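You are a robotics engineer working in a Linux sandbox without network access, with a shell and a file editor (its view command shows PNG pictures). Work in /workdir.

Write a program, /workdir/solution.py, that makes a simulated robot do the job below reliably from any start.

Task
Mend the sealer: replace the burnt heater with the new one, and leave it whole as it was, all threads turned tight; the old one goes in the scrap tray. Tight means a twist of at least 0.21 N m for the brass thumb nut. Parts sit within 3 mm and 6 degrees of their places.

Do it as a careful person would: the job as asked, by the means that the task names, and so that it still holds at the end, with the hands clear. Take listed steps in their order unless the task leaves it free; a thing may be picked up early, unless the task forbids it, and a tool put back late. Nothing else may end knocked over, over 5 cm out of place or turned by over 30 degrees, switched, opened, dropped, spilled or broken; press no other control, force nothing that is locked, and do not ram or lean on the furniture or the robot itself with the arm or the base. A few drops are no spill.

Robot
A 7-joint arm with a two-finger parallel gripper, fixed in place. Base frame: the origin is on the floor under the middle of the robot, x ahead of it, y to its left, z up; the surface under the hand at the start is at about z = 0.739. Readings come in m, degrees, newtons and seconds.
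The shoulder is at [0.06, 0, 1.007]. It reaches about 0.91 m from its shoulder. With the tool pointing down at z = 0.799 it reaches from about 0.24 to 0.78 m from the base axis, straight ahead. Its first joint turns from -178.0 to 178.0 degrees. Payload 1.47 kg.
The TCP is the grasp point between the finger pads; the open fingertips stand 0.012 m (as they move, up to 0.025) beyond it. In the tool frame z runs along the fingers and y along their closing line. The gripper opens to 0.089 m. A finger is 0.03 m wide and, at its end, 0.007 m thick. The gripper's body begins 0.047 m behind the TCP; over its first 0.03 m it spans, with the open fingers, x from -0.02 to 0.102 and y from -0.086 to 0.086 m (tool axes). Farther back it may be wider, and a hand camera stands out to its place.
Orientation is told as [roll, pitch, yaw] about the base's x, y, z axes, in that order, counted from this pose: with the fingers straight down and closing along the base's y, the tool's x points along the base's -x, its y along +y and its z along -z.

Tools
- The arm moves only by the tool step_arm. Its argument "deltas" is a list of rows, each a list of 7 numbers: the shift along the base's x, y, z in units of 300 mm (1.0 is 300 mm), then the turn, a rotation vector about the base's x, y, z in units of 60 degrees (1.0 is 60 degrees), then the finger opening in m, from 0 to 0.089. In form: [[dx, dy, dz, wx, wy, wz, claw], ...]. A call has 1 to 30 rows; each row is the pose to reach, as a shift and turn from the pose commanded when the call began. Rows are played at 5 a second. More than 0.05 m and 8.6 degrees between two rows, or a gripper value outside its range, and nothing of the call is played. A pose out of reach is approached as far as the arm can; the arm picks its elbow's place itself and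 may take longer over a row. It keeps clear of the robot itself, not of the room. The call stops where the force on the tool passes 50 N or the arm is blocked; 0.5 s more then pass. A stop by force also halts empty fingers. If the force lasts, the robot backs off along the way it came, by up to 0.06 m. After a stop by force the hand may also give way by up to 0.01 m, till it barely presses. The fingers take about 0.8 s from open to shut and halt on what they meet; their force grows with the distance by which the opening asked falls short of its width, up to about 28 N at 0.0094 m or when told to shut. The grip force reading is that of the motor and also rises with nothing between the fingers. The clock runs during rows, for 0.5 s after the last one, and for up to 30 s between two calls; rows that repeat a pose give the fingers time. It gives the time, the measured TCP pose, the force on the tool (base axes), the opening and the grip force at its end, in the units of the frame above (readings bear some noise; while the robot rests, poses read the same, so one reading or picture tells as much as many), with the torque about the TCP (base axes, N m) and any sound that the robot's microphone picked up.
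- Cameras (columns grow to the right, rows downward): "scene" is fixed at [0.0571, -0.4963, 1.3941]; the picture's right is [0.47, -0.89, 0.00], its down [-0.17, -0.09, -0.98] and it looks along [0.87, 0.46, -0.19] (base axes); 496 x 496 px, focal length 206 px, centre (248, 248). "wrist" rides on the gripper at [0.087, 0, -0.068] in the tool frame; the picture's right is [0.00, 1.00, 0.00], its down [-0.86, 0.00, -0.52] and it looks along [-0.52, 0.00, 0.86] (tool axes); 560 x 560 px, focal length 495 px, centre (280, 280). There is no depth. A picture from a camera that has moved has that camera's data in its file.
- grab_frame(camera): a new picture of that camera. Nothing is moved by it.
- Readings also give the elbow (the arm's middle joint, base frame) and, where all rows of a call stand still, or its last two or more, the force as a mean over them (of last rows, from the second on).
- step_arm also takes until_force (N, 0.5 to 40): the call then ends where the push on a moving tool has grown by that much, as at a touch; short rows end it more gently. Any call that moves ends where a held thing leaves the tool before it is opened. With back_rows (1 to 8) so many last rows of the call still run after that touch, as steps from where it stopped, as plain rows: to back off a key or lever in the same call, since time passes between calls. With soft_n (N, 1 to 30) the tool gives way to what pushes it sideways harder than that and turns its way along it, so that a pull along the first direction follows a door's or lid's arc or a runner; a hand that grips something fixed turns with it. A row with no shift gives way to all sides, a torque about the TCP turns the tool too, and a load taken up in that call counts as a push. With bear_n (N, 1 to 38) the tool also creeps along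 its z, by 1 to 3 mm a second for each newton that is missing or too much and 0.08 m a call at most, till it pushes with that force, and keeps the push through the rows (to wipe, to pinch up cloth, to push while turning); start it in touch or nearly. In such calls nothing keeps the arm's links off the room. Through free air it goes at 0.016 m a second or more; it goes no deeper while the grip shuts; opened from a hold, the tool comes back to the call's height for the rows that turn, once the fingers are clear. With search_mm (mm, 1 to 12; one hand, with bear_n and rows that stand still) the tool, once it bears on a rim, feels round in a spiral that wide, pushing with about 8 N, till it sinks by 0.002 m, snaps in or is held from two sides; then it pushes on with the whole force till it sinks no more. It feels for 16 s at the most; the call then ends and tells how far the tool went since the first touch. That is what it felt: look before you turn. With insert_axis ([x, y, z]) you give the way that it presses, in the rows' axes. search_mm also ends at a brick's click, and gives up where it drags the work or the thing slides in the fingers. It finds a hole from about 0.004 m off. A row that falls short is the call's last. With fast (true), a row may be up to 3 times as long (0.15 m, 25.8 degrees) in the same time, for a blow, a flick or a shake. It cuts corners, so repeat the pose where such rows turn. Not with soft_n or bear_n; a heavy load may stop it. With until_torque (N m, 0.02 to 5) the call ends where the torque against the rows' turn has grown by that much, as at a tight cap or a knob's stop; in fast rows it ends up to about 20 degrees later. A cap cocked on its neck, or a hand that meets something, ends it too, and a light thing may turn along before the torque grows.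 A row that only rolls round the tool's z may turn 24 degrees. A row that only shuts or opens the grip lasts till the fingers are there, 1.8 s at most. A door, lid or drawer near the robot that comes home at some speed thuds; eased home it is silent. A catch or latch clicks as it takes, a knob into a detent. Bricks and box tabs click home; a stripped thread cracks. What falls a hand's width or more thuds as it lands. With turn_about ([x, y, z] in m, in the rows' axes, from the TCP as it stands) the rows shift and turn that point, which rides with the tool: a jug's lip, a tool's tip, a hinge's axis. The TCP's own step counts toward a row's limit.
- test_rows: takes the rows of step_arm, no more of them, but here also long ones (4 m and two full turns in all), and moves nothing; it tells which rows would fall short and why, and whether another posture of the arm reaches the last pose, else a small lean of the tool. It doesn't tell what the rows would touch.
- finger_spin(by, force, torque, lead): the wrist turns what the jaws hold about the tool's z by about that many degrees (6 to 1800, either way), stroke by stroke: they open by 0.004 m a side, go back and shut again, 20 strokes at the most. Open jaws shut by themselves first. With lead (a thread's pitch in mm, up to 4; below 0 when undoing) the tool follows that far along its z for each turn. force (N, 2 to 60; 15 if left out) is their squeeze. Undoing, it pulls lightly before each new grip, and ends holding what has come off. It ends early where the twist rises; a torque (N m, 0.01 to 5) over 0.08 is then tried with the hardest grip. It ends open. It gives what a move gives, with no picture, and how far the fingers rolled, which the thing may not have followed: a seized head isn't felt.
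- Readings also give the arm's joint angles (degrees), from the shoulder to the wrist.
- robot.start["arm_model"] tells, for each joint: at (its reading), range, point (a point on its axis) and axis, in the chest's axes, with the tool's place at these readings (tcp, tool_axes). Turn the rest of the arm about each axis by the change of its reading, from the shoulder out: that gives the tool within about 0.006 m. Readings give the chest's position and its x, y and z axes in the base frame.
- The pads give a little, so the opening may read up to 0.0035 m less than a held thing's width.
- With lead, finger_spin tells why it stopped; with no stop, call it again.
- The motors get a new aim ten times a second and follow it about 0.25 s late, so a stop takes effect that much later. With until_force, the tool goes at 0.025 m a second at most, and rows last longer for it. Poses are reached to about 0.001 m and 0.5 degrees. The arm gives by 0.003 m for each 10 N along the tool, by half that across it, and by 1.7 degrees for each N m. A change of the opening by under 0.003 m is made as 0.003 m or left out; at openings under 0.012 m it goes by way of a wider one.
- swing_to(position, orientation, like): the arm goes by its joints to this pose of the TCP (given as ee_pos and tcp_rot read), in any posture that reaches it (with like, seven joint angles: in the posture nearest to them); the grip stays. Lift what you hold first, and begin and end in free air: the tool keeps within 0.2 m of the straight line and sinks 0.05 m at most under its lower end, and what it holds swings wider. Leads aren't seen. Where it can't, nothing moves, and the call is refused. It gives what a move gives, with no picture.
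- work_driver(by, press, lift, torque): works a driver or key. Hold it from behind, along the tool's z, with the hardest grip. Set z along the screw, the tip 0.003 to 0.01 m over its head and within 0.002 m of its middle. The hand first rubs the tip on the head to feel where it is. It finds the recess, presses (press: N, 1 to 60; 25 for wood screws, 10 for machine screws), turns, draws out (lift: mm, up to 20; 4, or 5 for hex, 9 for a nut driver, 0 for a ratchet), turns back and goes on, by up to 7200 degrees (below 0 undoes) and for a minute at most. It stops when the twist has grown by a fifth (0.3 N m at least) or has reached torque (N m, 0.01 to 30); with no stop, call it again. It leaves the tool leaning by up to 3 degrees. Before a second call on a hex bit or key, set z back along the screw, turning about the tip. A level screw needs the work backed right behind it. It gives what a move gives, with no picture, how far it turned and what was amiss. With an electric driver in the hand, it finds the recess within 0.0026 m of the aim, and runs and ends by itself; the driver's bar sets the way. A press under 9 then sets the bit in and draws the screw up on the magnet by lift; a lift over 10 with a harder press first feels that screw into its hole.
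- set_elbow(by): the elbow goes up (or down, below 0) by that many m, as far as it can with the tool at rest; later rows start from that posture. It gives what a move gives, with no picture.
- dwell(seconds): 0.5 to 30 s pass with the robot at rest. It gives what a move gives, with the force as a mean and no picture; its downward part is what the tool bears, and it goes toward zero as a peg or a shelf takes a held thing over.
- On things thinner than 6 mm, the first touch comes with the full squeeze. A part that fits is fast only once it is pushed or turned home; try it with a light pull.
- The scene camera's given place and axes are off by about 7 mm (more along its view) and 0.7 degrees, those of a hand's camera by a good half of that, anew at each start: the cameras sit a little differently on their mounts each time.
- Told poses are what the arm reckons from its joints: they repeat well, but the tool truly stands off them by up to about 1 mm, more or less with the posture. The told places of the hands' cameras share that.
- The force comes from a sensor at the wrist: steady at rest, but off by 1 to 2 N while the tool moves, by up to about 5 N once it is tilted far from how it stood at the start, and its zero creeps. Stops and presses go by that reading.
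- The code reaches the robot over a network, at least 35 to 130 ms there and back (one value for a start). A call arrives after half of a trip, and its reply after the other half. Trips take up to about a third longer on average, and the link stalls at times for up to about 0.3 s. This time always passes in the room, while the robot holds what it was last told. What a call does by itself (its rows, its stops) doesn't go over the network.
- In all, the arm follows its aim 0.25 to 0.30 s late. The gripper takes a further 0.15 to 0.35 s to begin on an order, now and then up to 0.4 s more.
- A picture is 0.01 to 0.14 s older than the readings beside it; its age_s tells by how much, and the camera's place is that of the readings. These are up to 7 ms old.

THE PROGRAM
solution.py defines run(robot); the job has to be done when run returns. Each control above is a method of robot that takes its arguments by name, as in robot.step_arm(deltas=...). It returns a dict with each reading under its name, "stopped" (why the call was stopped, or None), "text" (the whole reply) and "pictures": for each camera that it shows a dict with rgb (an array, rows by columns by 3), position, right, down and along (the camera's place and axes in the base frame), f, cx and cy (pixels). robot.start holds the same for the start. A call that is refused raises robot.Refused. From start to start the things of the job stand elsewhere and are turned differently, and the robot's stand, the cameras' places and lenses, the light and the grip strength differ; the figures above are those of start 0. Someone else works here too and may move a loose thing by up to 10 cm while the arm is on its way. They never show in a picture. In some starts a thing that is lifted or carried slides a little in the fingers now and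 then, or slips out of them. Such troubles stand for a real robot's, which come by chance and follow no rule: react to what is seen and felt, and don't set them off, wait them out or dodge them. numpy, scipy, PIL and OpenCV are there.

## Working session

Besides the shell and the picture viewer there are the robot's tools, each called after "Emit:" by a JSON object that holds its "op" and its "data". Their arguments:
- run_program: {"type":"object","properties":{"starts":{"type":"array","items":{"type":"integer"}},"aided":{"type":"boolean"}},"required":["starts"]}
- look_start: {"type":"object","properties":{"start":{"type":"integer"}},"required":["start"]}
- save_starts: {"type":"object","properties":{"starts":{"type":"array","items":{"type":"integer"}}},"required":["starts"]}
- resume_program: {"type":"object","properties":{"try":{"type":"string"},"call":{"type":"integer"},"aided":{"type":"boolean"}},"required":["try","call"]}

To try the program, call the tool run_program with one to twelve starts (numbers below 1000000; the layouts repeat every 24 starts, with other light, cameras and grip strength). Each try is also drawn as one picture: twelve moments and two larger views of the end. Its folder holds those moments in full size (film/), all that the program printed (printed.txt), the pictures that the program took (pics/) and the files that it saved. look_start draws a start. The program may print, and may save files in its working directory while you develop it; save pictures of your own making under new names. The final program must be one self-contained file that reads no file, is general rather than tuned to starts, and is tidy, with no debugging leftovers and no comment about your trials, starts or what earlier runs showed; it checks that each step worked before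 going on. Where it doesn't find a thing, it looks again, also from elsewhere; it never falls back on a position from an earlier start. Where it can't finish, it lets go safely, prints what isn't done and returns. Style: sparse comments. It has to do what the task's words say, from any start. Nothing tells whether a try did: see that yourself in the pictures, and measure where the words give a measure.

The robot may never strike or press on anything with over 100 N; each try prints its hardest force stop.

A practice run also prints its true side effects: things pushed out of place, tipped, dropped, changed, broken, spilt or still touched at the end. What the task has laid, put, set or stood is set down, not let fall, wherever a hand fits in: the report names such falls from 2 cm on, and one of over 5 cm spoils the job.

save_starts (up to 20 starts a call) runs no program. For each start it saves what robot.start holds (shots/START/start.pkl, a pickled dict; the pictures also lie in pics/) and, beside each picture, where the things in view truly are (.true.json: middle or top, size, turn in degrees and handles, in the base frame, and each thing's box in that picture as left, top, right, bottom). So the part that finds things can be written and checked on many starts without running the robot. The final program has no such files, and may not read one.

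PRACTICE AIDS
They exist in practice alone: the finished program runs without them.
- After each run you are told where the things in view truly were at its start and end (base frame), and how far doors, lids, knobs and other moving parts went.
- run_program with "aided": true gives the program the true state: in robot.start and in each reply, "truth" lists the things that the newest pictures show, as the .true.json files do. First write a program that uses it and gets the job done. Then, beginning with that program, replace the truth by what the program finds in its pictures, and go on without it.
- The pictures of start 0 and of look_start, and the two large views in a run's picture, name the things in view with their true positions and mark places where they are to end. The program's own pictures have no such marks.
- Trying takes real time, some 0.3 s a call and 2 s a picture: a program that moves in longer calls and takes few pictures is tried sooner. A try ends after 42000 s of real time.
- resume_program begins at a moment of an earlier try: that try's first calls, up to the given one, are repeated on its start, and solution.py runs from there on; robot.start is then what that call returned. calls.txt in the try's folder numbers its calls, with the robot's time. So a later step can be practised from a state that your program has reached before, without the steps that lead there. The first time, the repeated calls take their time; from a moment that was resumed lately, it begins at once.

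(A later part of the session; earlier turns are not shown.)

```bash
cd /workdir && cat src/f_hand.py
```

```text
LEANS = (0, 6, 12, 18, 25, 32, 40, 48)
SEAT_LEANS = LEANS[:4]
STEEP, TIPPING = 60, 30
ABOVE_SEALER = 0.178
PITCH, THREAD = 0.00125, 0.0075
FINAL_TWIST, LEAST_TWIST = 0.34, 0.28


class Handler(Workplace):
    """Picks, carries, fits and turns parts."""

    def close_on(self, part, tolerance=0.003):
        arm = self.arm
        arm.jaws(0.0)
        if abs(arm.gap - part.kind.width) > tolerance:
            raise part.missed("was not gripped")
        self.hold = Hold(part, arm)

    def let_go(self, slack):
        width, self.hold = self.hold.width, None
        self.arm.jaws(width + slack)

    def rise(self, height):
        arm = self.arm
        top = max(arm.aim[2], self.sealer.origin[2] + height)
        arm.travel(*drawn_into_reach(at_height(arm.aim, top), arm.aim_axes), step=0.015, rest=1)

    def reach_down(self, part, tcp, axes):
        arm = self.arm
        above = max(part.pin_top, part.place[2]) if part.fitted else part.place[2]
        arm.claw = part.kind.width + 0.016
        arm.travel(tcp + UP * (above - part.place[2] + 0.025), axes, step=0.03, rest=1)
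        if arm.move(tcp, step=0.004, until_force=6):
            raise part.missed("left no room for the fingers")

    def hover_over_seat(self, part):
        self.arm.claw = OPEN
        tcp = at_height(part.seat, self.sealer.origin[2] + ABOVE_SEALER + 0.007)
        self.go_over(*leaned_into_reach(tcp, hand_axes(part.seat_yaw)))

    def locate(self, part, rounds=3):
        """Find a loose part; one that lies askew, or where a pick has failed, is first laid out properly."""
        tried = []
        for views in self.search(part):
            seen = self.recognise(part, views)
            awkward = rounds and part.kind is not TRAY and (not seen or is_near(part.place, part.false_leads))
            if awkward and self.lay_out(part, views, seen, tried):
                return self.locate(part, rounds - 1)
            if seen:
                return
        part.false_leads = []
        raise Failure(f"the {part.name} was not found")

    def lay_out(self, part, views, seen, tried):
        """Tells whether the part could be found in another pose and was moved."""
        if part.kind is BRIDGE:
            edge = Part(part.name, EDGEWAYS, seat_yaw=part.seat_yaw, fitted=False)
            if self.recognise(edge, views):
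                part.disturbed(edge.place)
                self.push_over(edge)
                return True
        elif part.kind.colour in (is_brass, is_red):
            for place in [part.place] if seen else [place for view in views for place, _ in self.patches(part, view)]:
                pose = not is_near(place, tried) and self.inspect(part, place)
                tried.append(place)
                if pose:
                    part.disturbed(place)
                    self.lay_flat(part, *pose)
                    return True
        if seen:
            part.disturbed(part.place)
            self.feel_down(*self.plan_grasp(part, {0: 0.0}), part.kind.width + 0.02)
            self.close_on(part, 0.009)
            self.arm.travel(self.arm.aim + UP * 0.03, step=0.015)
            self.lay_aside()
        return seen

    def feel_down(self, tcp, axes, opening):
        arm = self.arm
        arm.claw = min(opening, OPEN)
        self.go_over(tcp + UP * 0.05, axes)
        if arm.move(tcp, step=0.003, until_force=5):
            arm.travel(arm.aim + UP * 0.002)

    def push_over(self, edge):
        arm = self.arm
        tcp, axes = self.plan_grasp(edge, {0: 0.0})
        aside = max((axes[:, 1] * 0.03, axes[:, 1] * -0.03),
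                    key=lambda way: np.linalg.norm(self.obstacles() - edge.place - way, axis=1).min())
        self.feel_down(tcp + aside + axes[:, 2] * (tip_length(0) - tip_length(OPEN)), axes, OPEN)
        arm.move(arm.aim + aside, step=0.003, until_force=8)
        arm.travel(arm.aim + UP * 0.05, step=0.02)

    def find_again(self, part):
        """Find a part that slipped or was moved: on its pin if it was lost near it, else on the bench."""
        if part.kind is UPTURNED:
            part.kind = NUT
        if part.place is not None and np.linalg.norm((part.place - part.seat)[:2]) < 0.06:
            self.hover_over_seat(part)
            heights = np.arange(0, part.pin_top + part.kind.size[2] - part.seat[2], 0.007)
            part.fitted = self.sight_on_pin(part, self.arm.look(), heights, 0.4)
        if not part.fitted:
            self.locate(part)

    def pull(self, rise, step, force):
        """Lift with no more than this force; tells whether the part came along."""
        arm = self.arm
        top = at_height(arm.aim, arm.tcp[2] + rise)
        return not arm.move(top, step=step, until_force=force) and arm.tcp[2] > top[2] - 0.003

    def draw_off(self, part):
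        for force in (18, 32):
            if self.pull(part.pin_top + part.kind.size[2] + 0.006 - self.held_place()[2], 0.003, force):
                part.fitted = False
                return
            if not self.still_held():
                break
        raise part.missed("did not come off")

    def lift_off(self, part):
        self.hover_over_seat(part)
        self.reach_down(part, *grasp_pose(part.kind, part.place, part.seat_yaw, 0))
        self.close_on(part)
        self.draw_off(part)

    def still_held(self):
        return self.arm.gap > self.hold.width - 0.005

    def has_slid(self, tolerance):
        place = self.held_place()
        found = find_part(self.arm.look(), self.held.kind, place, 0.012)
        return not found or np.linalg.norm(found[0].place - place) > tolerance

    def check_hold(self, tolerance):
        part = self.held
        if self.has_slid(tolerance + 0.0005 * part.slides):
            part.slides += 1
            raise Failure(f"the {part.name} slid in the fingers")

    def set_down(self, option, slack=0.016):
        arm, part = self.arm, self.held
        self.go_over(option.tcp + UP * 0.04, option.axes)
        slid = self.has_slid(0.003)
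        touched = arm.move(option.tcp + UP * (0.015 if slid else 0.005), step=0.005, until_force=5)
        if touched and not slid and self.still_held():
            self.fixtures.append(np.array([option.place - UP * part.kind.size[2]]))
            raise Failure(f"something is in the way of the {part.name}")
        touched = touched or arm.move(option.tcp - UP * 0.012, step=0.001, until_force=4)
        if not touched or not self.still_held():
            raise Failure(f"the {part.name} was not set down")
        part.place, part.yaw = option.place, option.yaw
        self.let_go(slack)
        arm.travel(option.tcp + UP * 0.05, step=0.02)

    def free_places(self, part, obstacles):
        """Places on the bench with room for this part, each with a cost."""
        tree = cKDTree(obstacles[:, :2])
        for u, back in lattice(np.arange(-0.34, 0.35, 0.02), np.arange(-0.26, 0.01, 0.02)):
            place = self.sealer.at(u, back, part.kind.size[2])
            rim = np.vstack([body_points(part.kind, place, part.seat_yaw)[::3], place])
            room, edge = tree.query(rim[:, :2])[0].min(), self.bench.margin(rim).min()
            if room < 0.025 or edge < 0.02:
                continue
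            cost = 5 * np.linalg.norm(place - part.seat) + 20 * max(0, np.hypot(*place[:2]) - 0.68)
            yield place, cost + 60 * max(0, 0.055 - room) + 20 * max(0, 0.14 - edge)

    def lay_aside(self):
        part, obstacles, options = self.held, self.obstacles(), []
        for place, cost in self.free_places(part, obstacles):
            for spin in (0,) if part.kind is BRIDGE else range(-135, 181, 45):
                tcp, axes = self.hold.pose(place, part.seat_yaw + spin)
                twist = abs(wrap(hand_yaw(axes) - part.seat_yaw))
                options.append(Option(cost + twist / 100, tcp, axes, place, part.seat_yaw + spin))
        best = self.best_pose(options, OPEN, obstacles)
        if not best:
            raise Failure(f"there is no room for the {part.name}")
        self.set_down(best)

    def put_tilted(self, part, offset, height, leans, slack):
        """Lower a part, with its middle at this offset in the hand, onto a place with room for these leans."""
        arm, obstacles, options = self.arm, self.obstacles(part), []
        gap = arm.gap + 0.02
        for place, cost in sorted(self.free_places(part, obstacles), key=lambda free: free[1])[:120]:
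            middle = place + UP * (height - part.kind.size[2])
            for yaw in azimuth(place) + np.array([-110, -80, 80, 110]):
                twist = abs(wrap(yaw - hand_yaw(arm.axes)))
                first, *later = [Option(cost + twist / 100, middle - axes @ offset, axes, middle, yaw)
                                 for axes in (hand_axes(yaw, lean) for lean in leans)]
                if all(self.best_pose([option], gap, obstacles) for option in later):
                    options.append(first)
        best = self.best_pose(options, gap, obstacles)
        if not best:
            raise Failure(f"there is no room to turn the {part.name}")
        self.go_over(best.tcp + UP * 0.04, best.axes)
        part.place = best.place
        arm.travel(best.tcp + UP * 0.01, step=0.012, rest=1)
        if not arm.move(best.tcp - UP * 0.03, step=0.001, until_force=3):
            raise Failure(f"the {part.name} was not set down")
        part.lost = True
        self.let_go(slack)
        arm.travel(arm.aim + UP * 0.002)
        return best

    def tip_down(self, part, middle, lean):
        """Grip the part whose middle is between the fingers and put it down with the hand at this lean."""
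        arm = self.arm
        arm.jaws(0.0)
        part.place = at_height(middle, self.sealer.origin[2] + part.kind.size[2])
        if arm.gap < 0.008:
            raise Failure(f"the {part.name} was not gripped")
        self.hold = Hold(part, arm)
        offset = (middle - arm.tcp) @ arm.axes * [1, 0, 1]
        arm.travel(arm.aim + UP * 0.03, step=0.015)
        self.put_tilted(part, offset, part.kind.size[0] / 2, [lean], 0.02)
        arm.travel(arm.aim + UP * 0.05, step=0.02)

    def lay_flat(self, part, middle, axis):
        """Take a tilted part to a free place, and turn it as level as the grip allows."""
        options = []
        for yaw in yaw_of(axis) + np.arange(0, 360, 15 if abs(axis[2]) > 0.97 else 90):
            tilt = wrap(np.degrees(np.arctan2(axis @ heading(yaw), axis[2])) - 30, 180) + 30
            for lean in (-20, -10, *LEANS):
                last = np.clip(lean - tilt, -TIPPING, TIPPING)
                upright = (hand_axes(yaw, last) @ hand_axes(yaw, lean).T @ axis)[2]
                cost = abs(lean) / 30 + 12 * (1 - abs(upright)) + (upright < 0)
                for shift in (0 * UP, UP * 0.003, heading(yaw) * 0.007, heading(yaw) * -0.007):
                    pose = rim_pose(part.kind, middle + shift, yaw, lean)
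                    options.append(Option(cost + 2 * shift.any(), *pose, lean=last))
        opening = part.kind.size[0] + 0.014
        best = self.best_pose(options, opening, self.obstacles(part), 0.05)
        if not best:
            raise Failure(f"the hand cannot get at the {part.name}")
        self.feel_down(best.tcp, best.axes, opening)
        self.tip_down(part, middle, best.lean)

    def turn_over(self):
        """Right the held nut: stand it on its rim, grip it anew and tip it onto its boss."""
        nut = self.held
        disc = self.hold.offset - 0.01 * self.hold.axes[:, 2]
        stood = self.put_tilted(nut, disc, NUT.size[0] / 2, [STEEP - 90, TIPPING], 0.007)
        nut.kind = NUT
        self.arm.travel(*rim_pose(NUT, stood.place, stood.yaw, TIPPING), angle=6, rest=2)
        self.tip_down(nut, stood.place, -TIPPING)
        self.locate(nut)

    def plan_grasp(self, part, leans):
        leans = {STEEP: 0.0} if part.kind is UPTURNED else leans
        yaws = part.yaw + np.arange(0, 360, 180 if part.kind.period == 180 else 15)
        options = [Option(abs(wrap(yaw - part.seat_yaw)) / 100 + leans.get(lean, 8 + lean / 15),
                          *grasp_pose(part.kind, part.place, yaw, lean)) for yaw in yaws for lean in {*LEANS, *leans}]
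        best = self.best_pose(options, part.kind.width + 0.016, self.obstacles(part), 0.06)
        if not best:
            raise part.missed("is out of the hand's reach")
        return best.tcp, best.axes

    def pick_up(self, part, leans):
        arm = self.arm
        for _ in range(3):
            tcp, axes = self.plan_grasp(part, leans)
            arm.claw = OPEN
            self.go_over(tcp + UP * 0.06, axes)
            kind, place, yaw = part.kind, part.place, part.yaw
            self.sight(part, 0.04, kind.plain)
            if part.kind is kind and np.linalg.norm(part.place - place) < 0.004 and abs(part.yaw - yaw) < 5:
                break
        self.reach_down(part, tcp + part.place - place, turn(UP * (part.yaw - yaw)) @ axes)
        self.close_on(part)
        self.hold = None
        self.sight(part, 0.006, FAINT)
        self.hold = Hold(part, arm)
        arm.travel(arm.aim + UP * 0.03, step=0.015)

    def take(self, part, leans):
        """Get a part in hand with one of these leans (each with a cost), by way of the bench if need be."""
        for _ in range(5):
            if self.held is not part:
                if part.fitted:
                    self.lift_off(part)
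                else:
                    self.pick_up(part, leans)
            wanted = [STEEP] if part.kind is UPTURNED else leans
            if all(abs(self.hold.lean - lean) > 2.5 for lean in wanted):
                self.lay_aside()
            elif part.kind is UPTURNED:
                self.turn_over()
            else:
                return
        raise Failure(f"no grip on the {part.name} suits where it has to go")

    def slide_on(self, part, yaw, short=0.0):
        """Lower the held part over its shaft or stud, to its seat or that much short of it."""
        arm = self.arm
        tcp, axes = self.hold.pose(part.seat + UP * short, yaw)
        clear = tcp + UP * (part.pin_top + part.kind.size[2] - part.seat[2] - short + 0.014)
        self.go_over(clear, axes)
        self.check_hold(0.0013)
        arm.travel(clear - UP * 0.01, step=0.005)
        for force in (8, 12, 16):
            arm.move(at_height(arm.aim, tcp[2] - 0.005), step=0.0012, until_force=force)
            if not self.still_held():
                break
            if arm.tcp[2] < tcp[2] + 0.002:
                part.place, part.yaw, part.fitted = self.held_place(), yaw, True
                return
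            arm.move(rest=2, bear_n=8, search_mm=3)
            arm.aim = arm.tcp
        arm.move(at_height(arm.aim, clear[2]), step=0.003, until_force=25)
        raise Failure(f"the {part.name} did not go on")

    def turning_range(self, nut):
        """The least lean, and the widest range of hand yaws, with which this nut can be turned."""
        middle = azimuth(nut.seat) + 180
        spins = np.arange(-110, 111, 10)
        best = None
        for lean in SEAT_LEANS:
            free = []
            for spin in spins:
                tcp, axes = grasp_pose(NUT, nut.seat, middle + spin, lean)
                room = min(hand_clearance(tcp, axes, 0.04, self.leaflet)) if len(self.leaflet) else 1.0
                free.append(spare_reach(tcp + UP * 0.03, axes) > 0.006 and room > 0.012)
            labels, count = ndimage.label(free)
            if count:
                span = spins[labels == np.bincount(labels)[1:].argmax() + 1]
                if best is None or np.ptp(span) > best[2] - best[1]:
                    best = (lean, middle + span[0], middle + span[-1])
                if np.ptp(span) >= 100:
                    break
        if best is None or best[2] - best[1] < 40:
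            raise Failure(f"the {nut.name} is out of reach")
        return best

    def stroke(self, nut, lean, end, rise=0.0, pace=None, **options):
        """Turn the hand about the stud to this yaw while the nut rises that far."""
        arm = self.arm
        pace = pace or (8.0 if lean else 20.0)
        middle = azimuth(nut.seat) + 180
        start = middle + wrap(hand_yaw(arm.aim_axes) - middle)
        place = at_height(nut.seat, nut.place[2])
        steps = np.linspace(0, 1, int(abs(end - start) / pace) + 2)
        poses = [grasp_pose(NUT, place + UP * rise * t, start + (end - start) * t, lean) for t in steps]
        stopped = arm.follow(poses, fast=pace > 8.5, **options)
        if rise:
            nut.place = place + UP * rise * (middle + wrap(hand_yaw(arm.axes) - middle) - start) / (end - start)
        return stopped

    def regrip(self, nut, lean, yaw):
        """Take a new grip at this yaw; gives the twist that the empty hand reads there."""
        self.let_go(0.009)
        if self.stroke(nut, lean, yaw):
            raise Failure(f"the hand met something at the {nut.name}")
        idle_twist = self.twist_on(nut)
        self.close_on(nut)
        return idle_twist

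    def twist_on(self, nut):
        arm = self.arm
        return (arm.torque + np.cross(arm.tcp - nut.seat, arm.force))[2]

    def grip_on_stud(self, nut, lean, yaw):
        tcp, axes = grasp_pose(NUT, nut.place, yaw, lean)
        self.go_over(tcp + UP * 0.03, axes)
        self.reach_down(nut, tcp, axes)
        self.close_on(nut)

    def unscrew(self, nut):
        lean, low, high = self.turning_range(nut)
        self.grip_on_stud(nut, lean, low)
        self.stroke(nut, lean, low + 20, pace=4)
        for _ in range(int(12 * 360 / (high - low))):
            left = nut.seat[2] + THREAD + 0.0005 - nut.place[2]
            self.stroke(nut, lean, high, min(PITCH * (high - low) / 360, left))
            if nut.place[2] > nut.seat[2] + THREAD and self.pull(0.009, 0.001, 6):
                return self.draw_off(nut)
            self.regrip(nut, lean, low)
        raise nut.missed("did not come off")

    def screw_down(self, nut, lean, low, high):
        """Run the held nut down its thread, slowly near the end, and tighten it."""
        for _ in range(int(10 * 360 / (high - low))):
            height = nut.place[2] - nut.seat[2]
            drop = min(PITCH * (high - low) / 360, height)
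            near = height - drop < 0.002
            stopped = self.stroke(nut, lean, low, -drop, 5 if near else None, until_torque=0.15 if near else 0.3)
            if stopped and near and self.tighten(nut, lean, (low + high) / 2 + 20):
                return
            self.regrip(nut, lean, high)
        raise nut.missed("did not get tight")

    def tighten(self, nut, lean, start):
        """Turn on in small steps up to the final twist, or as far as the fingers can before they slip."""
        idle_twist = self.regrip(nut, lean, start)
        twists = []
        for yaw in start - np.arange(2, 41, 2):
            self.stroke(nut, lean, yaw, pace=3)
            twists.append(self.twist_on(nut) - idle_twist)
            if sum(twists[-3:]) / 3 > FINAL_TWIST:
                return True
            if len(twists) > 5 and np.mean(twists) < 0.08:
                return False
        return np.mean(sorted(twists)[-4:]) > LEAST_TWIST
```

```bash
cd /workdir && cat src/e_place.py
```

```text
# Distance and height from the shoulder, the hand's lean and the directions, for each sweep over the bench.
SWEEPS = [(0.61, 0.26, 34, range(-82, 63, 24)), (0.52, 0.27, 18, range(-96, 97, 24)),
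          (0.6, 0.2, 48, range(-84, 85, 24))]
CAMERA, GAZE = np.array([0.087, 0.0, -0.068]), np.array([-0.52, 0.0, 0.86])
FAINT = 0.25

Option = namedtuple("Option", "cost tcp axes place yaw lean", defaults=(None, None, None))


class Workplace:
    """What is known of the bench, and how to look and move about it."""

    def __init__(self, robot):
        self.arm = Arm(robot)
        self.sealer = self.bench = self.hold = None
        self.leaflet = np.zeros((0, 3))
        self.fixtures, self.parts = [], []

    @property
    def held(self):
        return self.hold and self.hold.part

    def held_place(self):
        return self.arm.tcp + self.arm.axes @ self.hold.offset

    def obstacles(self, without=None):
        loose = [body_points(part.kind, part.place, part.yaw) for part in self.parts
                 if not (part.fitted or part.lost) and part not in (without, self.held)]
        return np.concatenate(self.fixtures + loose)

    def best_pose(self, options, gap, obstacles, rise=0.04):
        """The cheapest option that is in reach and leaves the hand room, or None."""
        best = None
        for option in sorted(options, key=lambda option: option.cost):
            cost, tcp, axes = option[:3]
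            if best and cost >= best.cost:
                break
            reach = min(spare_reach(tcp, axes), spare_reach(tcp + UP * rise, axes))
            roll = abs(wrist_roll(tcp, axes))
            wrist_too_low = axes[2, 2] > -0.6 and not 45 < roll < 115
            if reach < 0.005 or roll > 165 or wrist_too_low:
                continue
            fingers, body = hand_clearance(tcp, axes, gap, obstacles)
            if fingers < 0.001 or body < 0.004:
                continue
            cost += 400 * max(0, 0.008 - fingers) + 150 * max(0, 0.025 - body)
            cost += 150 * max(0, 0.02 - reach) + max(0, roll - 130) / 25
            if not best or cost < best.cost:
                best = option._replace(cost=cost)
        return best

    def room_at(self, tcp, axes, obstacles):
        gap = max(self.arm.gap, self.arm.claw)
        room = min(hand_clearance(tcp, axes, gap, obstacles))
        if self.hold:
            size = np.array(self.held.kind.size)
            local = (obstacles - tcp - axes @ self.hold.offset) @ axes @ self.hold.axes + UP * size[2] / 2
            room = min(room, np.linalg.norm((np.abs(local) - size / 2).clip(0), axis=1).min())
        if len(self.leaflet):
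            room = min(room, min(hand_clearance(tcp, axes, gap, self.leaflet)) - 0.015)
        return room

    def go_over(self, tcp, axes):
        """Rise, cross above everything on the bench and come down to a pose in free air."""
        arm = self.arm
        if arm.wound_up:
            self.stand_clear()
        hang = 0.045 if self.hold and self.held.kind is WHEEL else 0.035
        low = max(arm.aim[2], tcp[2], self.sealer.origin[2] + 0.045 + hang)
        high = max(low, self.sealer.origin[2] + STUD_TOP + 0.012 + hang)
        obstacles = self.obstacles()
        best, best_room = None, -np.inf
        for height, inward in ((low, 0.0), (high, 0.0), (high, 0.07), (high, 0.15), (high + 0.05, 0.25)):
            ends = [(at_height(arm.aim, height), arm.aim_axes), (at_height(tcp, height), axes)]
            inner = [(point - heading(azimuth(point)) * np.clip(np.hypot(*point[:2]) - 0.5, 0, inward), turned)
                     for point, turned in ends] if inward else []
            stops = [(arm.aim, arm.aim_axes), ends[0], *inner, ends[1], (tcp, axes)]
            for index in (1, -2):
                stops[index] = drawn_into_reach(*stops[index])
            legs = [path_between(a, b) for a, b in zip(stops, stops[1:])]
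            room = min(min(self.room_at(*pose, obstacles), 10 * spare_reach(*pose))
                       for leg in legs[1:-1] for pose in leg)
            if room > best_room:
                best, best_room = legs, room
            if room > (0.03 if height < high else 0.009):
                break
        stopped = arm.follow([pose for leg in best for pose in leg + leg[-1:]])
        if stopped:
            raise Failure(f"a move was stopped ({stopped})")
        arm.raise_elbow()

    def stand_clear(self):
        """Draw the hand up and in, and unwind the shoulder there if it has turned itself round."""
        arm = self.arm
        direction = azimuth(arm.tcp)
        tcp, axes = SHOULDER + heading(direction) * 0.47 + UP * 0.08, hand_axes(direction + 180)
        arm.move(*drawn_into_reach(at_height(arm.aim, tcp[2]), arm.aim_axes))
        arm.move(tcp, axes)
        if arm.wound_up or np.linalg.norm(arm.tcp - tcp) > 0.02:
            arm.swing(tcp, axes)

    def sweep(self, distance, height, lean, directions):
        arm, views = self.arm, []
        start = azimuth(arm.tcp)
        approach = self.go_over if self.bench else arm.swing
        approach(SHOULDER + heading(start) * 0.5 + UP * 0.24, hand_axes(start + 180, 20))
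        for direction in directions[::1 if start < np.mean(directions) else -1]:
            arm.swing(SHOULDER + heading(direction) * distance + UP * height, hand_axes(direction + 180, lean))
            arm.move()
            views.append(arm.look())
        return views

    def look_at(self, point, distance, spin=0, lean=30):
        """Pictures of a point from above: one, or none if the camera cannot get there."""
        direction, options = azimuth(point), []
        for slant in range(-30, 50, 5):
            axes = turn(heading(direction - 90) * slant) @ hand_axes(direction + 180 + spin, lean)
            tcp = point - axes @ (CAMERA + distance * GAZE)
            options.append(Option(abs(slant) / 10 + 40 * max(0, spare_reach(tcp, axes) - 0.22), tcp, axes))
        best = self.best_pose(options, OPEN, self.obstacles(), 0.0)
        if not best:
            return []
        self.arm.claw = OPEN
        self.go_over(best.tcp, best.axes)
        return [self.arm.look()]

    def note(self, part, sighting):
        part.place, part.lost = sighting.place, False
        if part.kind.period:
            part.yaw += wrap(sighting.yaw - part.yaw, part.kind.period)

    def sight(self, part, half, least):
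        """Correct a part's place by a new picture."""
        view = self.arm.look()
        if self.hold:
            view.cover[view.shade([body_points(self.held.kind, self.held_place(), 0.0)])] = View.HIDDEN
        found = find_part(view, part.kind, part.place, half)
        if not found or found[0].score < least:
            raise part.missed("is not where it was")
        self.note(part, found[0])
        boss = find_part(view, UPTURNED, part.place, 0.008) if part.kind is NUT else []
        if boss and boss[0].score > 0.41:
            part.kind, part.place = UPTURNED, boss[0].place

    def sight_on_pin(self, part, view, heights, least):
        """Look for a part on its shaft or stud, at about these heights above its seat."""
        sightings = []
        for height in heights:
            for found in find_part(view, part.kind, part.seat + UP * height, 0.006)[:1]:
                ray = found.place - view.eye
                place = view.eye + ray * ((part.seat - view.eye)[:2] @ ray[:2]) / (ray[:2] @ ray[:2])
                if found.score > least and np.linalg.norm((place - part.seat)[:2]) < 0.003:
                    sightings.append(found._replace(place=part.seat + UP * max(0.0, place[2] - part.seat[2])))
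        if sightings:
            self.note(part, max(sightings, key=lambda found: found.score))
        return bool(sightings)

    def recognise(self, part, views):
        """Take the likeliest sighting of a loose part in these pictures, if there is one."""
        others = [other.place for other in self.parts
                  if not (other.name == part.name or other.lost or part.kind is TRAY or other.kind is TRAY)]
        best, best_score = None, part.kind.plain
        for view in views:
            centre = view.ground(view.middle, self.sealer.origin[2] + part.kind.size[2])
            hidden = view.shade(self.fixtures)
            for found in find_part(view, part.kind, centre, 0.65 * np.linalg.norm(centre - view.eye)):
                doubts = sum(is_near(found.place, [place]) for place in part.false_leads[-2:])
                column, row = view.project(found.place).astype(int).clip(0, len(hidden) - 1)
                score = found.score - 0.1 * doubts - 0.4 * is_near(found.place, others) - 0.25 * hidden[row, column]
                if score > best_score:
                    best, best_score = found, score
        if best:
            self.note(part, best)
        return bool(best)

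    def search(self, part):
        """Sets of pictures in which a lost part may show, from ever farther off."""
        if part.place is not None:
            below = at_height(part.place, self.sealer.origin[2])
            for distance, spin in ((0.32, 0), (0.4, 70), (0.4, -70)):
                yield self.look_at(below, distance, spin)
        for sweep in SWEEPS:
            yield self.sweep(*sweep)

    def patches(self, part, view):
        """Patches that could be a brass or red part in any pose, leaving out known things of a like colour."""
        known = [body_points(other.kind, other.place, other.yaw) for other in self.parts
                 if not (other.lost or other is part or other.kind.colour is is_grey)]
        stack = np.concatenate([circle(0.03, 24)[0] + UP * BASE_TOP, circle(0.026, 24)[0] + UP * BRIDGE_TOP])
        known += [self.sealer.points(stack + [u, 0, 0]) for u in (-SHAFT_U, SHAFT_U)] + [self.leaflet]
        found = find_patches(view, part.kind, self.sealer.origin[2] + 0.02, known)
        return [(place, pixels) for place, pixels in found if self.bench.margin(place) > 0]

    def inspect(self, part, place):
        """Middle and axis of a round part near this place, by looks from three sides; or None."""
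        sights = []
        for spin, lean in ((-80, 5), (0, 30), (80, 5)):
            for view in self.look_at(place, 0.26, spin, lean):
                sights += [(view, pixels) for seen, pixels in self.patches(part, view)
                           if np.linalg.norm(seen - place) < 0.035][:1]
        return fit_solid(part.kind, sights, place) if len(sights) > 1 else None

    def measure_sealer(self, aside):
        """Fix the sealer's pose and the camera's seat from close by; gives a picture of its front."""
        arm, sealer, views = self.arm, self.sealer, []
        left, right = hand_axes(sealer.yaw + 90), hand_axes(sealer.yaw - 90)

        def look_from(axes, *stands):
            for u, back, height in stands:
                arm.travel(*leaned_into_reach(sealer.at(u, back - aside, height), axes), rest=2)
                views.append(arm.look())
            if len(views) > 1 and calibrate(views, sealer, arm.mount) > 1.5:
                raise Failure("the sealer could not be measured")

        for middle in np.linspace(azimuth(arm.tcp), azimuth(sealer.origin), 3)[1:]:
            arm.swing(SHOULDER + heading(middle) * 0.55 + UP * 0.2, hand_axes(middle + 180, 20))
        look_from(turn(heading(sealer.yaw - 90) * 42) @ left, (-0.06, -0.16, 0.23))
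        arm.swing(*leaned_into_reach(sealer.at(-0.04, -0.03, 0.27), left))
        look_from(left, (-0.055, -0.01, 0.27))
        look_from(left, (-STUD_U, 0, 0.185), (STUD_U, 0, 0.185))
        for axes in (left, right):
            arm.travel(*leaned_into_reach(sealer.at(0.04, -0.05, 0.27), axes))
        look_from(right, (0.05, -0.01, 0.27), (STUD_U, 0, 0.185), (-STUD_U, 0, 0.185))
        self.feel_bridge(right)
        if calibrate(views[1:], sealer, arm.mount, height_known=True) > 1.0:
            raise Failure("the bridge was not felt where it was seen")
        return views[0]

    def feel_bridge(self, axes):
        """Take the sealer's height from a touch on its bridge."""
        arm, sealer = self.arm, self.sealer
        arm.claw = 0.0
        arm.travel(sealer.at(0, 0, 0.185), axes)
        arm.travel(sealer.at(0, 0, BRIDGE_TOP + tip_length(0) + 0.014), step=0.02, rest=1)
        if not arm.move(arm.aim - UP * 0.028, step=0.0008, until_force=3):
            raise Failure("the bridge was not felt")
        sealer.origin[2] = arm.tcp[2] - tip_length(0) - BRIDGE_TOP - 0.0003
        arm.travel(sealer.at(0, 0, 0.185), axes)
        arm.claw = OPEN
        arm.travel(sealer.at(0, -0.06, 0.2))
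```

```bash
cd /workdir && cat src/c_arm.py src/d_parts.py
```

```text
SHOULDER = np.array([0.06, 0.0, 1.007])
ARM_SPAN, HAND_LENGTH, WRIST_OFFSET = 0.649, 0.2467, 0.076


def azimuth(point):
    return yaw_of(point - SHOULDER)


def spare_reach(tcp, axes):
    to_shoulder = SHOULDER - (tcp - HAND_LENGTH * axes[:, 2])
    along = to_shoulder @ axes[:, 2]
    return ARM_SPAN - np.hypot(along, np.linalg.norm(to_shoulder - along * axes[:, 2]) - WRIST_OFFSET)


def hand_yaw(axes):
    return yaw_of(axes[:, 1]) - 90


def wrist_roll(tcp, axes):
    """About what the last joint reads with the elbow up."""
    return wrap(azimuth(tcp) - hand_yaw(axes) + 180)


def leaned_into_reach(tcp, axes):
    for lean in range(0, 60, 2):
        leaned = turn(heading(azimuth(tcp) - 90) * lean) @ axes
        if spare_reach(tcp, leaned) > 0.012:
            break
    return tcp, leaned


def drawn_into_reach(tcp, axes):
    inward = -heading(azimuth(tcp))
    for distance in np.arange(0, 0.3, 0.003):
        if spare_reach(tcp + inward * distance, axes) > 0.004:
            break
    return tcp + inward * distance, axes


def hand_clearance(tcp, axes, gap, obstacles):
    """Least distance from the fingers, and from the rest of the hand, to the obstacle points."""
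    local = (obstacles - tcp) @ axes
    local[:, 1] = np.abs(local[:, 1])
    tip, inner = tip_length(gap), gap / 2
    boxes = np.array([[[-0.015, inner, tip - 0.035], [0.015, inner + 0.011, tip]],
                      [[-0.02, inner, -0.06], [0.02, max(0.06, inner + 0.042), tip - 0.035]],
                      [[-0.04, 0.0, -0.3], [0.04, 0.06, -0.077]],
                      [[-0.02, 0.0, -0.14], [0.11, 0.045, -0.047]]])
    outside = np.maximum(boxes[:, None, 0] - local, local - boxes[:, None, 1])
    distances = (np.linalg.norm(outside.clip(0), axis=-1) + outside.max(-1).clip(None, 0)).min(1)
    return distances[0], distances[1:].min()


def path_between(start, end, step=0.04, angle=8.0):
    """Poses along a straight line that turn the way round which the last joint allows."""
    (a, a_axes), (b, b_axes) = start, end
    spin = azimuth(b) - azimuth(a) - wrist_roll(b, b_axes) + wrist_roll(a, a_axes)
    tilt = turn_between(a_axes, turn(-UP * spin) @ b_axes)
    count = int(max(np.linalg.norm(b - a) / step, np.linalg.norm(tilt + UP * spin) / angle)) + 1
    return [(a + (b - a) * t, turn(UP * spin * t) @ turn(tilt * t) @ a_axes)
            for t in np.arange(1, count + 1) / count]


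class Arm:
    """Absolute moves on top of the robot's relative ones."""

    def __init__(self, robot):
        self.robot = robot
        self.mount = np.zeros(6)
        self.claw = OPEN
        self.read(robot.start)
        self.aim, self.aim_axes = self.tcp, self.axes

    def read(self, reply):
        self.tcp = np.array(reply["ee_pos"], float)
        self.axes = Rotation.from_euler("xyz", reply["tcp_rot"], degrees=True).as_matrix() @ DOWN
        self.force = np.array(reply.get("mean force", reply["wrist_force"]), float)
        self.torque = np.array(reply["torque"], float)
        self.gap = reply["finger_gap"]
        self.joints = reply["joint angles"]

    def follow(self, poses, rest=0, **options):
        """Play these poses; gives the reason if the robot stopped on the way."""
        poses = list(poses) + [poses[-1]] * rest
        while poses:
            rows = []
            for tcp, axes in poses[:30]:
                spin = turn_between(self.aim_axes, axes)
                if np.linalg.norm(spin) > 150:
                    break
                rows.append([*map(float, (tcp - self.aim) / 0.3), *map(float, spin / 60), self.claw])
            reply = self.robot.step_arm(deltas=rows, **options)
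            self.read(reply)
            self.aim, self.aim_axes = poses[len(rows) - 1]
            poses = poses[len(rows):]
            short = np.linalg.norm(self.aim - self.tcp) > 0.012 or self.aim_axes[:, 2] @ self.axes[:, 2] < 0.995
            if reply["stopped"] or short:
                self.aim, self.aim_axes = self.tcp, self.axes
                return reply["stopped"] or "the arm fell short"
        return None

    def move(self, tcp=None, axes=None, step=0.04, angle=8.0, rest=0, **options):
        end = (self.aim if tcp is None else tcp, self.aim_axes if axes is None else axes)
        return self.follow(path_between((self.aim, self.aim_axes), end, step, angle), rest, **options)

    def travel(self, tcp=None, axes=None, **options):
        stopped = self.move(tcp, axes, **options)
        if stopped:
            raise Failure(f"a move was stopped ({stopped})")

    def jaws(self, opening):
        self.claw = float(min(opening, OPEN))
        self.follow([(self.aim, self.aim_axes)])

    def swing(self, tcp, axes):
        """Go by the joints, into the posture with the elbow up."""
        angles = Rotation.from_matrix(axes @ DOWN).as_euler("xyz", degrees=True)
        like = [azimuth(tcp), 10.0, 0.0, 75.0, 0.0, 75.0, wrist_roll(tcp, axes)]
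        reply = self.robot.swing_to(position=tcp.tolist(), orientation=angles.tolist(), like=like)
        self.read(reply)
        self.aim, self.aim_axes = self.tcp, self.axes

    @property
    def wound_up(self):
        return abs(self.joints[2]) > 80

    def raise_elbow(self):
        if abs(self.joints[2]) > 45:
            self.read(self.robot.set_elbow(by=0.25))

    def look(self):
        reply = self.robot.grab_frame(camera="wrist")
        return View(reply["pictures"]["wrist"], self.tcp, self.axes, self.gap, self.mount)


def joined(*outlines):
    return tuple(np.concatenate(part) for part in zip(*outlines))


def hole(outline, x=0.0, sunk=0.0):
    return outline[0] + [x, 0.0, -sunk], -outline[1]


# size: length, breadth, height; width: across the grip; depth: of the fingertips below the top;
# outline, face, colour: how the top looks; period: the turn after which it is the same again, 0 if round;
# plain: the score from which a sighting counts.
Kind = namedtuple("Kind", "size width depth outline face colour period plain", defaults=(0.5,))
NUT = Kind((0.03, 0.03, 0.015), 0.0295, 0.0125, joined(circle(NUT_RIM, 60), hole(circle(0.004, 16))),
           circle(0.009, 12)[0], is_brass, 0)
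UPTURNED = NUT._replace(depth=0.0135, outline=joined(circle(0.0085, 40), hole(circle(0.004, 16))),
                        face=circle(0.0065, 12)[0], plain=0.25)
COLLAR = Kind((0.032, 0.032, 0.012), 0.032, 0.01, joined(circle(0.0157, 60), hole(circle(0.0115, 40))),
              circle(0.0137, 16)[0], is_brass, 0)
WHEEL = Kind((0.068, 0.068, 0.027), 0.036, 0.0125,
             joined(circle(0.0177, 60), hole(polygon(circle(0.0112, 6)[0][:, :2], 0.0016))),
             circle(0.0145, 16)[0], is_grey, 60)
HEATER = Kind((0.055, 0.055, 0.022), 0.055, 0.015, joined(circle(0.027, 72), hole(circle(0.011, 36))),
              circle(0.019, 16)[0], is_red, 0)
BURNT = HEATER._replace(colour=is_dark, plain=0.38)
BRIDGE = Kind((0.228, 0.028, 0.01), 0.028, 0.0085,
              joined(rectangle(0.228, 0.0274, 0.006),
                     *(hole(circle(0.0066, 24), u, 0.001) for u in (-SHAFT_U, SHAFT_U)),
                     *(hole(circle(0.0046, 16), u, 0.001) for u in (-STUD_U, STUD_U))),
              lattice([-0.08, -0.06, 0.0, 0.06, 0.08], [-0.007, 0.007], [0.0]), is_grey, 180)
EDGEWAYS = Kind((0.228, 0.01, 0.028), 0.01, 0.008, rectangle(0.228, 0.01, 0.004),
                lattice(np.linspace(-0.1, 0.1, 9), [0.0], [0.0]), is_grey, 180, 0.8)
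TRAY = Kind((0.12, 0.1, 0.03), 0.0, 0.0, rectangle(0.12, 0.1, 0.006),
            lattice([-0.045, 0.0, 0.045], [-0.035, 0.0, 0.035], [0.0]), is_yellow, 180)
TRAY_FLOOR = 0.004

Sighting = namedtuple("Sighting", "score place yaw")


class Part:
    """A loose thing: `place` is the middle of its top, `seat` where that is in the sealer."""

    def __init__(self, name, kind, seat=None, seat_yaw=0.0, pin_top=None, fitted=True):
        self.name, self.kind = name, kind
        self.seat, self.seat_yaw, self.pin_top = seat, seat_yaw, pin_top
        self.place, self.yaw = (seat if fitted else None), seat_yaw
        self.fitted, self.lost = fitted, not fitted
        self.false_leads, self.slides = [], 0

    @property
    def seated(self):
        # The deeper a seat lies, the more steeply it is seen and the less sure is its height.
        return self.fitted and self.place[2] - self.seat[2] < 0.0025 + 0.05 * (self.pin_top - self.seat[2])

    def disturbed(self, place):
        self.place, self.lost, self.false_leads = place, True, []

    def missed(self, reason):
        """Note that the part is not as it seemed; gives the failure to raise."""
        self.lost = True
        self.false_leads.append(self.place)
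        return Failure(f"the {self.name} {reason}")


class Hold:
    """How a part sits in the fingers."""

    def __init__(self, part, arm):
        tcp, axes = arm.tcp, arm.axes
        self.part, self.width = part, arm.gap
        self.offset = (part.place - tcp) @ axes * [1, 0, 1]
        self.lean = np.degrees(np.arccos(min(1.0, -axes[2, 2])))
        yaw = part.yaw
        if part.kind is not WHEEL:
            yaw += wrap(hand_yaw(axes) - yaw, part.kind.period or 360)
        self.axes = axes.T @ turn(UP * yaw)

    def pose(self, place, yaw):
        """The hand's pose that puts the part level at this place."""
        axes = turn(UP * yaw) @ self.axes.T
        return place - axes @ self.offset, axes


def body_points(kind, place, yaw):
    length, breadth, height = kind.size
    if kind is TRAY:
        rim = np.concatenate([rectangle(length, breadth, 0.008)[0], rectangle(0.108, 0.088, 0.004)[0]])
    else:
        rim = circle(length / 2, 24)[0] if length == breadth else rectangle(length, breadth, 0.008)[0]
    rim = place + rim @ turn(UP * yaw).T
    return np.concatenate([rim - UP * height * share for share in (0.0, 0.5, 1.0)])


def sealer_points(sealer):
    local = [rectangle(0.285, 0.108, 0.008)[0] + UP * 0.006]
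    local += [rectangle(0.232, 0.08, 0.008)[0] + UP * height for height in (0.024, BASE_TOP)]
    local.append(rectangle(0.228, 0.028, 0.008)[0] + UP * BRIDGE_TOP)
    for side in (-1, 1):
        local += [circle(0.034, 24)[0] + [side * SHAFT_U, 0, height] for height in (0.06, 0.085)]
        local += [circle(0.015, 10)[0] + [side * STUD_U, 0, height] for height in np.linspace(0.06, STUD_TOP, 6)]
    return sealer.points(np.concatenate(local))


def find_part(view, kind, centre, half):
    """Sightings of a level part whose top is as high as centre, the best first."""
    cell = np.clip(np.linalg.norm(centre - view.eye) / view.focal * 1.3, half / 200, None)
    yaws = np.arange(0, kind.period, np.clip(np.degrees(2.5 * cell / kind.size[0]), 1.5, 4)) if kind.period else (0.0,)
    sightings = []
    for score, place, yaw in match_outline(view, kind.outline, kind.face, kind.colour, centre, half,
                                           max(cell, kind.size[0] / 150), yaws):
        place, yaw, _ = fit_outline(view, kind.outline, place, yaw, bool(kind.period), 0.001 + kind.size[0] / 150)
        sightings.append(Sighting(score, place, yaw))
    return sightings


def find_marks(view, sealer, rough):
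    """(u, height, pixel, weight) of the nuts that show in a picture and, unless rough, of the bearings."""
    marks = [(u, NUT_TOP, NUT_RIM, 1.0) for u in (-STUD_U, STUD_U)]
    if not rough:
        marks += [(u, BRIDGE_TOP, BEARING_RIM, 0.4) for u in (-SHAFT_U, SHAFT_U)]
    for u, height, radius, weight in marks:
        place = sealer.at(u, 0, height)
        if rough:
            found = [nut for rise in (-0.012, 0.0, 0.012) for nut in find_part(view, NUT, place + UP * rise, 0.035)
                     if nut.score > NUT.plain]
            if not found:
                continue
            place = max(found, key=lambda nut: nut.score).place
        place, _, share = fit_outline(view, circle(radius), place, span=0.0008)
        if share > 0.6 and view.sample(place + circle(radius)[0])[1].mean() > 0.75:
            yield u, height, view.project(place), weight


def calibrate(views, sealer, mount, height_known=False):
    """Fit the camera's seat and the sealer's pose to the nuts and bearings; gives the error in pixels."""
    bench, doubt = sealer.origin[2], 0.0001 if height_known else 0.015

    def misfit(state, sightings):
        mount[:], sealer.origin[:], sealer.yaw = state[:6], state[6:9], state[9]
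        seen = [(view.project(sealer.at(u, 0, height)) - pixel) * weight
                for view, u, height, pixel, weight in sightings]
        return np.concatenate(seen + [state[:3] / 0.006, state[3:6] / 0.6, [(state[8] - bench) / doubt]])

    for rough in (True, False):
        marks = [(view, *mark) for view in views for mark in find_marks(view, sealer, rough)]
        if len(marks) < max(2, len(views) - 1):
            return np.inf
        fit = least_squares(misfit, [*mount, *sealer.origin, sealer.yaw], loss="soft_l1", args=(marks,),
                            x_scale=[0.001] * 3 + [0.3] * 3 + [0.001] * 3 + [0.3])
        errors = misfit(fit.x, marks)[:2 * len(marks)]
    return np.sqrt(np.mean(errors ** 2))


def find_patches(view, kind, height, known):
    """Unexplained patches of about a part's colour and size: the place and the pixels of each."""
    level, tinted = np.median(view.rgb), kind.colour(view.rgb)
    warm = view.rgb[..., 0] > 1.5 * view.rgb[..., 2] + 2
    mask = (tinted | warm) & (np.abs(view.rgb - level).max(-1) > 0.4 * level)
    mask &= (view.cover == View.CLEAR) & ~ndimage.binary_dilation(view.shade(known), iterations=2)
    labels = ndimage.label(ndimage.binary_opening(ndimage.binary_closing(mask, iterations=2)))[0]
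    patches = []
    for label in np.flatnonzero(np.bincount(labels.ravel())[1:] > 60) + 1:
        pixels = np.argwhere(labels == label)[:, ::-1]
        place = view.ground(pixels.mean(0), height)
        scale = (place - view.eye) @ view.axes[:, 2] / view.focal / kind.size[0]
        narrow, wide = np.sort(cv2.minAreaRect(pixels.astype(np.int32))[1]) * scale
        if narrow > 0.25 and 0.6 < wide < 1.4 and tinted[labels == label].mean() > 0.2:
            patches.append((place, pixels))
    return patches


def fit_solid(kind, sights, place):
    """Middle and axis of the round part that shows these patches, or None."""
    radius, half = kind.size[0] / 2, kind.size[2] / 2
    rings = [(radius, half), (radius, -half)]
    if kind is NUT:
        rings = [(radius, half), (radius, half - 0.01), (0.0085, -half)]
    body = np.concatenate([circle(size, 36)[0] + UP * height for size, height in rings])
    directions = circle(1.0, 24)[0][:, :2].T
    extents = [(pixels @ directions).max(0) for _, pixels in sights]

    def axes_of(state):
        return turn(UP * state[3]) @ turn([0.0, state[4], 0.0])

    def misfit(state):
        points = state[:3] + body @ axes_of(state).T
        return np.concatenate([(view.project(points) @ directions).max(0) - extent
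                               for (view, _), extent in zip(sights, extents)])

    fits = [least_squares(misfit, [*place, yaw, tilt], loss="soft_l1", x_scale=[0.001] * 3 + [4, 4], max_nfev=30)
            for yaw in range(10, 360, 60) for tilt in (30, 90, 150)]
    best = min(fits, key=lambda fit: fit.cost)
    return (best.x[:3], axes_of(best.x)[:, 2]) if np.median(np.abs(best.fun)) < 2.5 else None


def grasp_pose(kind, place, yaw, lean):
    """The hand's pose with the fingers' lowest corner at the part's gripping depth."""
    axes = hand_axes(yaw, lean)
    depth = min(kind.depth + 0.00025 * lean, kind.size[2] - 0.0015, max(kind.depth, kind.size[2] - 0.0025))
    corner = place - UP * depth + heading(yaw) * 0.015 * np.cos(np.radians(lean)) * (1 - lean / 70)
    return corner - axes @ [-0.015, 0.0, tip_length(kind.width)], axes


def rim_pose(kind, middle, yaw, lean):
    """The hand's pose with the fingertips just past the middle of a part that does not lie flat."""
    axes = hand_axes(yaw, lean)
    return middle - axes[:, 2] * (tip_length(kind.size[0]) - kind.size[2] / 3), axes
```

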